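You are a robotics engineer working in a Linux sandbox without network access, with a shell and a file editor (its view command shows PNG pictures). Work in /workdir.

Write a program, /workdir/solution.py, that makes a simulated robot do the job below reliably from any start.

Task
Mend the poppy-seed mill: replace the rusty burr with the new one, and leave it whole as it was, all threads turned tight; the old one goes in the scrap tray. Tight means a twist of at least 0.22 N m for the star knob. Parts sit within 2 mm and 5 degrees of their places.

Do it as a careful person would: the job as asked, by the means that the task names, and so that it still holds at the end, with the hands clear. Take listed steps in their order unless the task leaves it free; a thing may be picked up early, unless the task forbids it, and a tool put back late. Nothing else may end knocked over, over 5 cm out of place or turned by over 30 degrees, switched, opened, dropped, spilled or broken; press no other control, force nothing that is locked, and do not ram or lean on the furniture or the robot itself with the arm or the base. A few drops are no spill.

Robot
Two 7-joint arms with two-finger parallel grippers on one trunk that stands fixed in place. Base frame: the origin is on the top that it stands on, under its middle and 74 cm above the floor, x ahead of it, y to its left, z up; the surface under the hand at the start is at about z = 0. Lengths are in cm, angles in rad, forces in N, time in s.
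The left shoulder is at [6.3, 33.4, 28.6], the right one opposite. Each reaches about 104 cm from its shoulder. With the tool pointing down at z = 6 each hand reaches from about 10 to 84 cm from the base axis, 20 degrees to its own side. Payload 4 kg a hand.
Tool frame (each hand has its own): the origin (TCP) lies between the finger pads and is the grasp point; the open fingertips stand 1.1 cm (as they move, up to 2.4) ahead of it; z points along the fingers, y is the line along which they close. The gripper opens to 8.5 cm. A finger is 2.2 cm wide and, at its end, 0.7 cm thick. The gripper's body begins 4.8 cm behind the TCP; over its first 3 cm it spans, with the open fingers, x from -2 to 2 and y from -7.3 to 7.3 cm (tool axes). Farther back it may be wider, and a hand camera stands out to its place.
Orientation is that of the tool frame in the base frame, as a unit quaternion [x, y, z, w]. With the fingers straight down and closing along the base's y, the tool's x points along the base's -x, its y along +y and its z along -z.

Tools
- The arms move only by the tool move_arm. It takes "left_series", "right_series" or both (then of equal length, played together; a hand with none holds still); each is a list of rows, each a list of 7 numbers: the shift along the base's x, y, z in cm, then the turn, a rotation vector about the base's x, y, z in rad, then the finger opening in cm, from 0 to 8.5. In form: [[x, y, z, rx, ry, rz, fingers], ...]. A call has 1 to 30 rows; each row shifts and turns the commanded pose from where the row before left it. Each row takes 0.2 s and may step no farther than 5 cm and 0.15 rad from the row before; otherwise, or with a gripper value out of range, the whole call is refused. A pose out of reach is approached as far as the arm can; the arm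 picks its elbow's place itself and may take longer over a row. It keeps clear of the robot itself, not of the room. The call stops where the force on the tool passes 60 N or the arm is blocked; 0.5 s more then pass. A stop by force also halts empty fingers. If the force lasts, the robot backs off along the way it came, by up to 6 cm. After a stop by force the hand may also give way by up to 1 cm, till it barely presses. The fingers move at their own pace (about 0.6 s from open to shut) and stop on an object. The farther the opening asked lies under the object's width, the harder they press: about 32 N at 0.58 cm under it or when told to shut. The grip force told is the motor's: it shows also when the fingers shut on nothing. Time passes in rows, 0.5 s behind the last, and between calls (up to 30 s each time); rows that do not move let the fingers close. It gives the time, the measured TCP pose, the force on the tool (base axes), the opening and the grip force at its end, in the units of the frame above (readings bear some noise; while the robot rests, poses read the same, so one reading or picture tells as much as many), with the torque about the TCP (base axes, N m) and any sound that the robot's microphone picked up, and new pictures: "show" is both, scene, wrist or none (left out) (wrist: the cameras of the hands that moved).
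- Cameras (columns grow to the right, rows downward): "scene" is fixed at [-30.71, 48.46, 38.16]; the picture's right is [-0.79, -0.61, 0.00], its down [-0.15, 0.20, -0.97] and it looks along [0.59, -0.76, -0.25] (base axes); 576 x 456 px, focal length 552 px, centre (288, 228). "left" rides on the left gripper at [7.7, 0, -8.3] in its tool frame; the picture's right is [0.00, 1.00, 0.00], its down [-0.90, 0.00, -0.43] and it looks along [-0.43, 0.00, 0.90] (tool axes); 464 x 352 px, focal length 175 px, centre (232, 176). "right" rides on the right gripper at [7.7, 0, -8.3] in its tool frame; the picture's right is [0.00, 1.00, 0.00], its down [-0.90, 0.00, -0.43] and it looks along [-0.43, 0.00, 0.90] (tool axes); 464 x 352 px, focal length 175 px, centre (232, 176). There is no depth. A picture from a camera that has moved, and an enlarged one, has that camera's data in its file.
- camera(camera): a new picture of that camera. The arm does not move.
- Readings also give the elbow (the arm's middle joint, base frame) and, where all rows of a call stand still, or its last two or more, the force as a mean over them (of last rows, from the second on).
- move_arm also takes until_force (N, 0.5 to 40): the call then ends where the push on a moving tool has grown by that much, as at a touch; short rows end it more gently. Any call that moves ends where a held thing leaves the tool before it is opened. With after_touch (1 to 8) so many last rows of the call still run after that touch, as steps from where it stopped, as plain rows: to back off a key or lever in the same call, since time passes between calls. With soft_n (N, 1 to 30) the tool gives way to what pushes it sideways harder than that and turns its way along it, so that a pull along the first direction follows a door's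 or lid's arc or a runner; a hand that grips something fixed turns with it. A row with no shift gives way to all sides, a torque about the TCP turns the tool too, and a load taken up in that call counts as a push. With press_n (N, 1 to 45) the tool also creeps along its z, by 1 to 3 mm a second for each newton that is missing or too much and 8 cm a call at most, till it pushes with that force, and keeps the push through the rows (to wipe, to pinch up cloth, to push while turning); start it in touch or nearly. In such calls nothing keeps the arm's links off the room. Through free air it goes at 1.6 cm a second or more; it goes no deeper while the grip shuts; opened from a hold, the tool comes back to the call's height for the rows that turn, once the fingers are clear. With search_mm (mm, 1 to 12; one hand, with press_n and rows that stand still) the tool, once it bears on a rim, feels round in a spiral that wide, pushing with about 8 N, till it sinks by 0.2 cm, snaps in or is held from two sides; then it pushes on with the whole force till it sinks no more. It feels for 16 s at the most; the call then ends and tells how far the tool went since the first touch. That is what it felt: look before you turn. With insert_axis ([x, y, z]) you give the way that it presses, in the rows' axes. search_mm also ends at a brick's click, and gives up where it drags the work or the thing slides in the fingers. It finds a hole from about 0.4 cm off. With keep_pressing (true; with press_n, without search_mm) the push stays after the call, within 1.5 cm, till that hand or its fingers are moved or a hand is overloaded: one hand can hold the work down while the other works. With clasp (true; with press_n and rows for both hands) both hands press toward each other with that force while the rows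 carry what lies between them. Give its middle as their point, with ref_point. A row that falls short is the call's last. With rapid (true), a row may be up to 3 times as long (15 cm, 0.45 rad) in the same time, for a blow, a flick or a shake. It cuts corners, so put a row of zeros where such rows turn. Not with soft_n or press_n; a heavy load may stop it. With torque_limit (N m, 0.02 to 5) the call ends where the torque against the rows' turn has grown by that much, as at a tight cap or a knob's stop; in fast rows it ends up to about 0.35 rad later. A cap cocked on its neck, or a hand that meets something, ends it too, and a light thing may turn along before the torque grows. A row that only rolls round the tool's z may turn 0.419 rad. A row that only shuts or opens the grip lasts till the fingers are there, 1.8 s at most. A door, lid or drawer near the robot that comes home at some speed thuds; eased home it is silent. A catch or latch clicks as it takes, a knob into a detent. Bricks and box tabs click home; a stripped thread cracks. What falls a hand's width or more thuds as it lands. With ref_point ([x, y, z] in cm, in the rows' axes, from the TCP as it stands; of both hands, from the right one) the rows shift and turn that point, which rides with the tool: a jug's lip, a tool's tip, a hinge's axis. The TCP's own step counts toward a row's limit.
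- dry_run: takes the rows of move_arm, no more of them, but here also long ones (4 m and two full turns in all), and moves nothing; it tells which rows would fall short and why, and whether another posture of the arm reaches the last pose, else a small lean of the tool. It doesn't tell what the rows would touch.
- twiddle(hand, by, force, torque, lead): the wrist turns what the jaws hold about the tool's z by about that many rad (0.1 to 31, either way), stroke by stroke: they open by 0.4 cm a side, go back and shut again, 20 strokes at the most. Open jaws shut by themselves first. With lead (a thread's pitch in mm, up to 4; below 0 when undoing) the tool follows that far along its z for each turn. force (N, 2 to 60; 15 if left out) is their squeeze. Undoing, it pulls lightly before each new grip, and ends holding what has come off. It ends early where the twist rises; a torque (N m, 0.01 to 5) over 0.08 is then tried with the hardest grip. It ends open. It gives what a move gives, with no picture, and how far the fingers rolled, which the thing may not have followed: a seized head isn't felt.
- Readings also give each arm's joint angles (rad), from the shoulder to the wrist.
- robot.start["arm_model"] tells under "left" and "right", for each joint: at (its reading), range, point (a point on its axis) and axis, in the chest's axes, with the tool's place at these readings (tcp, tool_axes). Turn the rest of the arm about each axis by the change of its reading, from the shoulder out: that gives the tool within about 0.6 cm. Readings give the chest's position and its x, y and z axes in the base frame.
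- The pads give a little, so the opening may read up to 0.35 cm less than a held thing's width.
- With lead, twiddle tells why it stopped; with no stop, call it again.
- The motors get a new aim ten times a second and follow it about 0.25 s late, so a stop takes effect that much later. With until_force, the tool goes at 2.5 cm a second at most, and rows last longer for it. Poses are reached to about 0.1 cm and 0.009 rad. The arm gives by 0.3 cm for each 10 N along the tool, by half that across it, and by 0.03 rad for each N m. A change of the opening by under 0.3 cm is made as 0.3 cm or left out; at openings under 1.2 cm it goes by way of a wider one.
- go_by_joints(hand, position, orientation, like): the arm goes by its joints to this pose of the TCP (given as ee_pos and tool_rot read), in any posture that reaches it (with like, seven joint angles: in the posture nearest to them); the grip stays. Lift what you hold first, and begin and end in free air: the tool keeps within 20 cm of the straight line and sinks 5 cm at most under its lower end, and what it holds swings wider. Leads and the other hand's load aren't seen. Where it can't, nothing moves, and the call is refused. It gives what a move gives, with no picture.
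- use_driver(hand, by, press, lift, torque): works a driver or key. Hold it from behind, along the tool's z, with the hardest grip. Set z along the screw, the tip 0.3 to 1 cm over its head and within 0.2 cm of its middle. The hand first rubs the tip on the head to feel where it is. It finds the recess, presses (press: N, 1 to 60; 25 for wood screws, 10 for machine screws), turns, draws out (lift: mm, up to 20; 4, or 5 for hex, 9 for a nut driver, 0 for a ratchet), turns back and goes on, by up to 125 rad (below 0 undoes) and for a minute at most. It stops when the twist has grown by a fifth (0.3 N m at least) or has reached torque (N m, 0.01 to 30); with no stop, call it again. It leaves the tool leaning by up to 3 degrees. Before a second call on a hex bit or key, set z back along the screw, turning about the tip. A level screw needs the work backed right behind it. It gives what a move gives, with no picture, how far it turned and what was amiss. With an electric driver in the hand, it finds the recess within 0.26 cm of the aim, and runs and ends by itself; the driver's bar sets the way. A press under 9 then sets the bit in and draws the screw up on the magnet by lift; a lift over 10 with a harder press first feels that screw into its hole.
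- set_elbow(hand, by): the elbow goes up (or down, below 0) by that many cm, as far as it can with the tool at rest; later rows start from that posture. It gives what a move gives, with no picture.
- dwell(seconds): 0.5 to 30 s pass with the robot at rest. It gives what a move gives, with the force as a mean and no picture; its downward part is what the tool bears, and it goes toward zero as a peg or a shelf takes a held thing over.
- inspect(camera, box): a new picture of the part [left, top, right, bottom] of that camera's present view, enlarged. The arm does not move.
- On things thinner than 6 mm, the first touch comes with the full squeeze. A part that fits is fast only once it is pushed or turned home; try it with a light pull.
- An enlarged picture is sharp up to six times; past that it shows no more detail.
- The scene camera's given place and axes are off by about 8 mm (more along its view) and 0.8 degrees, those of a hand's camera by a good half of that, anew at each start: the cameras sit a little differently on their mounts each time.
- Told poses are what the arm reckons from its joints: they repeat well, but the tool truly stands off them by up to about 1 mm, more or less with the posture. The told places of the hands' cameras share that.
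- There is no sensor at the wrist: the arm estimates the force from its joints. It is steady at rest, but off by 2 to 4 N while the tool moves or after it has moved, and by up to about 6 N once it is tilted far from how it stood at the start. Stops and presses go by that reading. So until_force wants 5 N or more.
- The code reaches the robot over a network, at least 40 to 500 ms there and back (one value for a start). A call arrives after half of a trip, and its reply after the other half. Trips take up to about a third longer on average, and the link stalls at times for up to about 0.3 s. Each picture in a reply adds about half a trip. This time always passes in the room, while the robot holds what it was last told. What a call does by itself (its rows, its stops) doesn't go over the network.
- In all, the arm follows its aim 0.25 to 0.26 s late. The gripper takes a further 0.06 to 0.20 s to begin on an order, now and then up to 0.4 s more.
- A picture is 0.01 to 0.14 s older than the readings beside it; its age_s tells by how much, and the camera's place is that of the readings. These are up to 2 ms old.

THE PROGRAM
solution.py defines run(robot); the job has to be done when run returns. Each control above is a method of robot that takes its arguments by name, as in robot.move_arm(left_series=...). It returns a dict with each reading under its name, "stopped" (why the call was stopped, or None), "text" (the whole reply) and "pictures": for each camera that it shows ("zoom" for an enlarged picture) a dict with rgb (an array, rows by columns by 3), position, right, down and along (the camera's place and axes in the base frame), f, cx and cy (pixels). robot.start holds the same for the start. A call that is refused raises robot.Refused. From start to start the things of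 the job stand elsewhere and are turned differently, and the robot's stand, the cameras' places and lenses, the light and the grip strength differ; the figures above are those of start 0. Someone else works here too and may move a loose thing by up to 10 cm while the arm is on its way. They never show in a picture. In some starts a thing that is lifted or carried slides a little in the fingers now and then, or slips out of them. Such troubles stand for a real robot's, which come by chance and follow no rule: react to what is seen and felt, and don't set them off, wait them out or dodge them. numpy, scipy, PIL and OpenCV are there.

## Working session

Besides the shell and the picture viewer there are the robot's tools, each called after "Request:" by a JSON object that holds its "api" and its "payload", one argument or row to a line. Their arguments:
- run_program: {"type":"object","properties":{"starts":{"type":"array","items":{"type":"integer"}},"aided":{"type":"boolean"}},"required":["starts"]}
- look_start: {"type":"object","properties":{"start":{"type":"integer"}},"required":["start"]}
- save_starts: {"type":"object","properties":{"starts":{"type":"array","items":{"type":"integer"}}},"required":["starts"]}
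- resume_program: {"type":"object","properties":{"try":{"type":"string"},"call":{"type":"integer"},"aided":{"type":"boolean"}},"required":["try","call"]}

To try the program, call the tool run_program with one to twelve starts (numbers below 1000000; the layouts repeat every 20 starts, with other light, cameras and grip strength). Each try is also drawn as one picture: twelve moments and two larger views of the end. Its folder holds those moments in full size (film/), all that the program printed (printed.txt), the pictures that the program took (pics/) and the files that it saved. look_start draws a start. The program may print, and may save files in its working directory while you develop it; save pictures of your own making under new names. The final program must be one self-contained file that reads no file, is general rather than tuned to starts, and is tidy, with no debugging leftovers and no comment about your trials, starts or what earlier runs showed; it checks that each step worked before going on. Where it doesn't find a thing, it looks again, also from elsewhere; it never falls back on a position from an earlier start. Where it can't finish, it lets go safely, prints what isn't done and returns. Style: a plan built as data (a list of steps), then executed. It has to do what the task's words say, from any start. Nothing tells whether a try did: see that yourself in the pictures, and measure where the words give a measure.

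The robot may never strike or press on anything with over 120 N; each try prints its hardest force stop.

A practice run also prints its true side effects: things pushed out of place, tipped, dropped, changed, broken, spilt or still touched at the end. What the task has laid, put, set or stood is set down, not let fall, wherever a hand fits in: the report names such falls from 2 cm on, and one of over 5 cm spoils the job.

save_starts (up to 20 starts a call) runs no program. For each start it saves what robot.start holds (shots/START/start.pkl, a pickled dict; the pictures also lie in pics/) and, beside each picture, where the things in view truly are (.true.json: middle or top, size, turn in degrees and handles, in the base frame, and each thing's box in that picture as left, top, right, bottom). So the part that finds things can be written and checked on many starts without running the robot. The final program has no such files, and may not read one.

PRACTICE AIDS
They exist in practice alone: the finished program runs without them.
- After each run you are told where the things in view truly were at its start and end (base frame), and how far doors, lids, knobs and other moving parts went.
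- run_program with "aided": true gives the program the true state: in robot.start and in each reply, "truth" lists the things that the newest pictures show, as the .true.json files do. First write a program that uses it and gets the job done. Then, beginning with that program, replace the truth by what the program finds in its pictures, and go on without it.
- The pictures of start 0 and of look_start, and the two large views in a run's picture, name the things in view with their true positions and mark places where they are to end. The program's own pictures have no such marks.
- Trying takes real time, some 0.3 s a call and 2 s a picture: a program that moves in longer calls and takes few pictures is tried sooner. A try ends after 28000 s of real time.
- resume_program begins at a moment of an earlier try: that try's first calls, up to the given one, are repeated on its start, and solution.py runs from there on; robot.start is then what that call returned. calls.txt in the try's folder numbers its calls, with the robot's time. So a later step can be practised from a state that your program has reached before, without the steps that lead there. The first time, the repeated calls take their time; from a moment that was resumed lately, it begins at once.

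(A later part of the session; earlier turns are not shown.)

Request:
{"api": "run_program", "payload": {
  "starts": [1200,1202,1203,1209,1211,1212,1214,1217]
}}

```text
start 1200: the program ran to its end; ended at 940 s after 275 calls; force stops 0; side effects: none; picture: runs/030_start1200/film.png
truly, at the start (base frame, cm): poppy-seed mill base middle [32.5, -15.8, 8.9], turned -94.0 degrees; new burr middle [17.4, -24.9, 1.4], turned -127.0 degrees; hopper with crank middle [33.9, -18.0, 13.0], turned -59.0 degrees; brass collar middle [32.5, -15.8, 16.4], turned -94.0 degrees; star knob middle [32.5, -15.8, 18.2], turned -94.0 degrees; rusty burr middle [32.5, -15.8, 8.6], turned -94.0 degrees; scrap top [23.7, 5.1, 0.4], turned -65.0 degrees; leaflet middle [58.2, -31.1, 13.3], turned -84.0 degrees; scrap tray middle [23.7, 5.1, 1.1], turned -65.0 degrees
truly, at the end (base frame, cm): poppy-seed mill base middle [32.5, -15.8, 8.9], turned -94.0 degrees; new burr middle [32.5, -15.8, 8.6], turned -95.0 degrees; hopper with crank middle [33.9, -18.0, 13.0], turned -59.0 degrees; brass collar middle [32.5, -15.7, 16.4], turned -103.0 degrees; star knob middle [32.5, -15.8, 18.2], turned 135.0 degrees; rusty burr middle [23.8, 5.0, 1.8], turned -109.0 degrees; scrap top [23.7, 5.1, 0.4], turned -65.0 degrees; yeast trial stand middle [30.5, 54.0, 4.9], turned -90.0 degrees; red bung middle [30.5, 33.0, 1.3], turned -90.0 degrees; blue bung middle [37.5, 33.0, 1.3], turned -90.0 degrees; yellow bung middle [23.5, 33.0, 1.3], turned -90.0 degrees; leaflet middle [58.2, -31.1, 13.3], turned -84.0 degrees; yellow airlock cap middle [30.5, 26.0, 0.7], turned -90.0 degrees; red airlock cap middle [37.5, 26.0, 0.7], turned -90.0 degrees; blue airlock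 cap middle [23.5, 26.0, 0.7], turned -90.0 degrees
put the brass collar back: the brass collar has moved
The mill is mended.

start 1202: the program ran to its end; ended at 936 s after 258 calls; force stops 0; side effects: none; picture: runs/030_start1202/film.png
truly, at the start (base frame, cm): poppy-seed mill base middle [16.4, -9.9, 8.9], turned -75.0 degrees; new burr middle [36.6, -8.4, 1.4], turned 106.0 degrees; hopper with crank middle [18.4, -11.6, 13.0], turned -40.0 degrees; brass collar middle [16.4, -9.9, 16.4], turned -75.0 degrees; star knob middle [16.4, -9.9, 18.2], turned -75.0 degrees; rusty burr middle [16.4, -9.9, 8.6], turned -75.0 degrees; scrap top [29.6, 14.0, 0.4], turned -115.0 degrees; leaflet middle [55.4, -21.2, 13.3], turned -90.0 degrees
truly, at the end (base frame, cm): poppy-seed mill base middle [16.4, -9.9, 8.9], turned -75.0 degrees; new burr middle [16.4, -9.9, 8.6], turned -15.0 degrees; hopper with crank middle [18.3, -11.6, 13.0], turned -40.0 degrees; brass collar middle [16.3, -9.9, 16.4], turned -74.0 degrees; star knob middle [16.4, -9.9, 18.2], turned -114.0 degrees; rusty burr middle [29.6, 13.9, 1.8], turned -75.0 degrees; scrap top [29.6, 13.9, 0.4], turned -115.0 degrees; red bung middle [30.5, 38.0, 1.3], turned -90.0 degrees; blue bung middle [37.5, 38.0, 1.3], turned -90.0 degrees; yellow bung middle [23.5, 38.0, 1.3], turned -90.0 degrees; yeast trial stand middle [30.5, 59.0, 4.9], turned -90.0 degrees; yellow airlock cap middle [30.5, 31.0, 0.7], turned -90.0 degrees; red airlock cap middle [37.5, 31.0, 0.7], turned -90.0 degrees
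The mill is mended.

start 1203: the program ran to its end; ended at 882 s after 277 calls; force stops 0; side effects: none; picture: runs/030_start1203/film.png
truly, at the start (base frame, cm): poppy-seed mill base middle [37.0, 3.4, 8.9], turned -77.0 degrees; new burr middle [20.8, -23.7, 1.4], turned -132.0 degrees; hopper with crank middle [38.9, 1.7, 13.0], turned -42.0 degrees; brass collar middle [37.0, 3.4, 16.4], turned -77.0 degrees; star knob middle [37.0, 3.4, 18.2], turned -77.0 degrees; rusty burr middle [37.0, 3.4, 8.6], turned -77.0 degrees; scrap top [14.8, 2.5, 0.4], turned -5.0 degrees; leaflet middle [63.2, -22.2, 13.3], turned -94.0 degrees
truly, at the end (base frame, cm): poppy-seed mill base middle [37.0, 3.4, 8.9], turned -77.0 degrees; new burr middle [37.0, 3.4, 8.6], turned -138.0 degrees; hopper with crank middle [38.8, 1.7, 13.0], turned -43.0 degrees; brass collar middle [36.9, 3.4, 16.4], turned -46.0 degrees; star knob middle [37.0, 3.4, 18.2], turned -166.0 degrees; rusty burr middle [14.8, 2.3, 1.8], turned -122.0 degrees; scrap top [14.7, 2.3, 0.4], turned -5.0 degrees; red bung middle [30.5, 43.0, 1.3], turned -90.0 degrees; blue bung middle [37.5, 43.0, 1.3], turned -90.0 degrees; yellow bung middle [23.5, 43.0, 1.3], turned -90.0 degrees; yellow airlock cap middle [30.5, 36.0, 0.7], turned -90.0 degrees; red airlock cap middle [37.5, 36.0, 0.7], turned -90.0 degrees; blue airlock cap middle [23.5, 36.0, 0.7], turned -90.0 degrees; yeast trial stand middle [30.5, 64.0, 4.9], turned -90.0 degrees
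put the brass collar back: it slipped out of the fingers
The mill is mended.

start 1209: the program ran to its end; ended at 841 s after 260 calls; force stops 0; side effects: none; picture: runs/030_start1209/film.png
truly, at the start (base frame, cm): poppy-seed mill base middle [20.2, -9.3, 8.9], turned -72.0 degrees; new burr middle [36.0, -22.5, 1.4], turned -21.0 degrees; hopper with crank middle [22.3, -10.8, 13.0], turned -37.0 degrees; brass collar middle [20.2, -9.3, 16.4], turned -72.0 degrees; star knob middle [20.2, -9.3, 18.2], turned -72.0 degrees; rusty burr middle [20.2, -9.3, 8.6], turned -72.0 degrees; scrap top [21.8, 12.2, 0.4], turned -69.0 degrees; leaflet middle [55.6, -21.8, 13.3], turned -83.0 degrees
truly, at the end (base frame, cm): poppy-seed mill base middle [20.2, -9.2, 8.9], turned -72.0 degrees; new burr middle [20.1, -9.2, 8.6], turned -134.0 degrees; hopper with crank middle [22.2, -10.8, 13.0], turned -37.0 degrees; brass collar middle [20.1, -9.2, 16.4], turned -72.0 degrees; star knob middle [20.2, -9.3, 18.2], turned -61.0 degrees; rusty burr middle [21.7, 12.2, 1.8], turned -72.0 degrees; scrap top [21.8, 12.2, 0.4], turned -69.0 degrees; red bung middle [30.5, 38.0, 1.3], turned -90.0 degrees; blue bung middle [37.5, 38.0, 1.3], turned -90.0 degrees; yellow bung middle [23.5, 38.0, 1.3], turned -90.0 degrees; yeast trial stand middle [30.5, 59.0, 4.9], turned -90.0 degrees; yellow airlock cap middle [30.5, 31.0, 0.7], turned -90.0 degrees; red airlock cap middle [37.5, 31.0, 0.7], turned -90.0 degrees; blue airlock cap middle [23.5, 31.0, 0.7], turned -90.0 degrees
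The mill is mended.

start 1211: the program ran to its end; ended at 1043 s after 300 calls; force stops 0; side effects: none; picture: runs/030_start1211/film.png
truly, at the start (base frame, cm): poppy-seed mill base middle [17.0, 5.6, 8.9], turned -107.0 degrees; new burr middle [34.1, 9.9, 1.4], turned 158.0 degrees; hopper with crank middle [17.8, 3.2, 13.0], turned -72.0 degrees; brass collar middle [17.0, 5.6, 16.4], turned -107.0 degrees; star knob middle [17.0, 5.6, 18.2], turned -107.0 degrees; rusty burr middle [17.0, 5.6, 8.6], turned -107.0 degrees; scrap top [27.3, 28.3, 0.4], turned -90.0 degrees; blue bung middle [37.5, 53.0, 1.3], turned -90.0 degrees; red airlock cap middle [37.5, 46.0, 0.7], turned -90.0 degrees; leaflet middle [56.6, -20.3, 13.3], turned -101.0 degrees; red bung middle [30.5, 53.0, 1.3], turned -90.0 degrees; yellow airlock cap middle [30.5, 46.0, 0.7], turned -90.0 degrees; yellow bung middle [23.5, 53.0, 1.3], turned -90.0 degrees; blue airlock cap middle [23.5, 46.0, 0.7], turned -90.0 degrees; yeast trial stand middle [30.5, 74.0, 4.9], turned -90.0 degrees
truly, at the end (base frame, cm): poppy-seed mill base middle [17.0, 5.6, 8.9], turned -107.0 degrees; new burr middle [17.0, 5.6, 8.6], turned 11.0 degrees; hopper with crank middle [17.7, 3.2, 13.0], turned -73.0 degrees; brass collar middle [17.0, 5.7, 16.4], turned -129.0 degrees; star knob middle [17.0, 5.6, 18.2], turned 81.0 degrees; rusty burr middle [27.5, 28.3, 1.8], turned -121.0 degrees; scrap top [27.4, 28.3, 0.4], turned -90.0 degrees; yellow airlock cap middle [30.5, 46.0, 0.7], turned -90.0 degrees; red bung middle [30.5, 53.0, 1.3], turned -90.0 degrees; red airlock cap middle [37.5, 46.0, 0.7], turned -90.0 degrees; blue bung middle [37.5, 53.0, 1.3],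 turned -90.0 degrees; blue airlock cap middle [23.5, 46.0, 0.7], turned -90.0 degrees; yellow bung middle [23.5, 53.0, 1.3], turned -90.0 degrees; scrap tray middle [27.4, 28.3, 1.1], turned -90.0 degrees
seat the new burr: the new burr doesn't go down to its seat
put the hopper back: the hopper has moved
The mill is mended.

start 1212: the program ran to its end; ended at 949 s after 274 calls; force stops 0; side effects: none; picture: runs/030_start1212/film.png
truly, at the start (base frame, cm): poppy-seed mill base middle [20.2, 3.7, 8.9], turned 97.0 degrees; new burr middle [0.3, -14.2, 1.4], turned 123.0 degrees; hopper with crank middle [18.4, 5.7, 13.0], turned 132.0 degrees; brass collar middle [20.2, 3.8, 16.4], turned 97.0 degrees; star knob middle [20.2, 3.7, 18.2], turned 97.0 degrees; rusty burr middle [20.2, 3.7, 8.6], turned 97.0 degrees; scrap top [13.5, -22.9, 0.4], turned 123.0 degrees
truly, at the end (base frame, cm): poppy-seed mill base middle [20.2, 3.7, 8.9], turned 97.0 degrees; new burr middle [20.1, 3.7, 8.6], turned 96.0 degrees; hopper with crank middle [18.5, 5.7, 13.0], turned 131.0 degrees; brass collar middle [20.2, 3.7, 16.4], turned 97.0 degrees; star knob middle [20.2, 3.7, 18.2], turned 94.0 degrees; rusty burr middle [13.5, -22.9, 1.8], turned 126.0 degrees; scrap top [13.5, -22.9, 0.4], turned 123.0 degrees; blue bung middle [35.7, -46.3, 1.3], turned 135.0 degrees; red airlock cap middle [30.8, -41.4, 0.7], turned 135.0 degrees; red bung middle [40.7, -41.4, 1.3], turned 135.0 degrees; yellow airlock cap middle [35.7, -36.4, 0.7], turned 135.0 degrees; yellow bung middle [45.6, -36.4, 1.3], turned 135.0 degrees; blue airlock cap middle [40.7, -31.5, 0.7], turned 135.0 degrees
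The mill is mended.

start 1214: the program ran to its end; ended at 984 s after 281 calls; force stops 0; side effects: none; picture: runs/030_start1214/film.png
truly, at the start (base frame, cm): poppy-seed mill base middle [25.5, 1.0, 8.9], turned -92.0 degrees; new burr middle [26.8, -16.5, 1.4], turned 82.0 degrees; hopper with crank middle [26.9, -1.2, 13.0], turned -57.0 degrees; brass collar middle [25.5, 1.0, 16.4], turned -92.0 degrees; star knob middle [25.5, 1.0, 18.2], turned -92.0 degrees; rusty burr middle [25.5, 1.0, 8.6], turned -92.0 degrees; scrap top [32.4, 17.5, 0.4], turned -88.0 degrees; leaflet middle [59.6, -11.7, 13.3], turned -91.0 degrees; scrap tray middle [32.4, 17.5, 1.1], turned -88.0 degrees
truly, at the end (base frame, cm): poppy-seed mill base middle [25.5, 1.0, 8.9], turned -92.0 degrees; new burr middle [25.5, 1.0, 8.6], turned 86.0 degrees; hopper with crank middle [26.9, -1.2, 13.0], turned -57.0 degrees; brass collar middle [25.4, 1.1, 16.4], turned -57.0 degrees; star knob middle [25.5, 1.0, 18.2], turned 172.0 degrees; rusty burr middle [32.6, 17.4, 1.8], turned -113.0 degrees; scrap top [32.6, 17.4, 0.4], turned -89.0 degrees; blue bung middle [32.5, 48.0, 1.3], turned -90.0 degrees; red bung middle [25.5, 48.0, 1.3], turned -90.0 degrees; red airlock cap middle [32.5, 41.0, 0.7], turned -90.0 degrees; yellow airlock cap middle [25.5, 41.0, 0.7], turned -90.0 degrees; yellow bung middle [18.5, 48.0, 1.3], turned -90.0 degrees; blue airlock cap middle [18.5, 41.0, 0.7], turned -90.0 degrees
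lay the rusty burr in the scrap tray: it slipped out of the fingers
The mill is mended.

start 1217: the program ran to its end; ended at 854 s after 270 calls; force stops 0; side effects: none; picture: runs/030_start1217/film.png
truly, at the start (base frame, cm): poppy-seed mill base middle [26.9, -13.5, 8.9], turned -107.0 degrees; new burr middle [31.8, -31.4, 1.4], turned -63.0 degrees; hopper with crank middle [27.7, -16.0, 13.0], turned -72.0 degrees; brass collar middle [26.9, -13.5, 16.4], turned -107.0 degrees; star knob middle [26.9, -13.5, 18.2], turned -107.0 degrees; rusty burr middle [26.9, -13.5, 8.6], turned -107.0 degrees; scrap top [24.4, 9.5, 0.4], turned -59.0 degrees; leaflet middle [51.7, -25.8, 13.3], turned -80.0 degrees
truly, at the end (base frame, cm): poppy-seed mill base middle [26.9, -13.5, 8.9], turned -107.0 degrees; new burr middle [27.0, -13.5, 8.6], turned -108.0 degrees; hopper with crank middle [27.7, -15.9, 13.0], turned -72.0 degrees; brass collar middle [26.9, -13.4, 16.4], turned -107.0 degrees; star knob middle [26.9, -13.5, 18.2], turned 15.0 degrees; rusty burr middle [24.5, 9.5, 1.8], turned -135.0 degrees; scrap top [24.4, 9.5, 0.4], turned -59.0 degrees; yeast trial stand middle [25.5, 54.0, 4.9], turned -90.0 degrees; blue bung middle [32.5, 33.0, 1.3], turned -90.0 degrees; red bung middle [25.5, 33.0, 1.3], turned -90.0 degrees; leaflet middle [51.7, -25.8, 13.3], turned -80.0 degrees
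lay the rusty burr in the scrap tray: it slipped out of the fingers
The mill is mended.
```

```bash
cd /workdir; cmp solution.py my/old/solution_029.py && echo "same as tested"
```

```text
same as tested
```

View /workdir/runs/030_start1211/film.png

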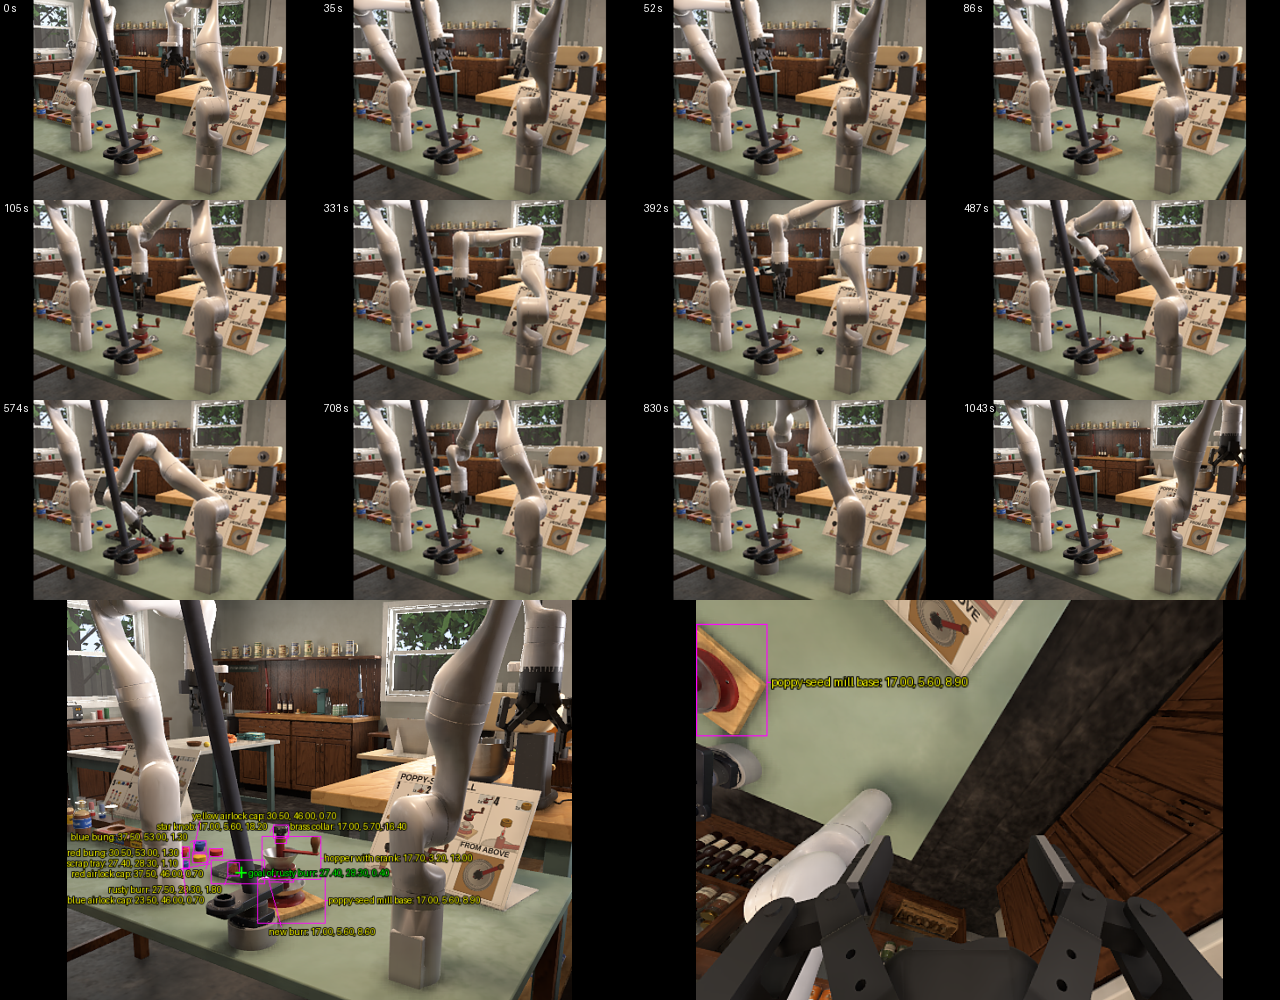

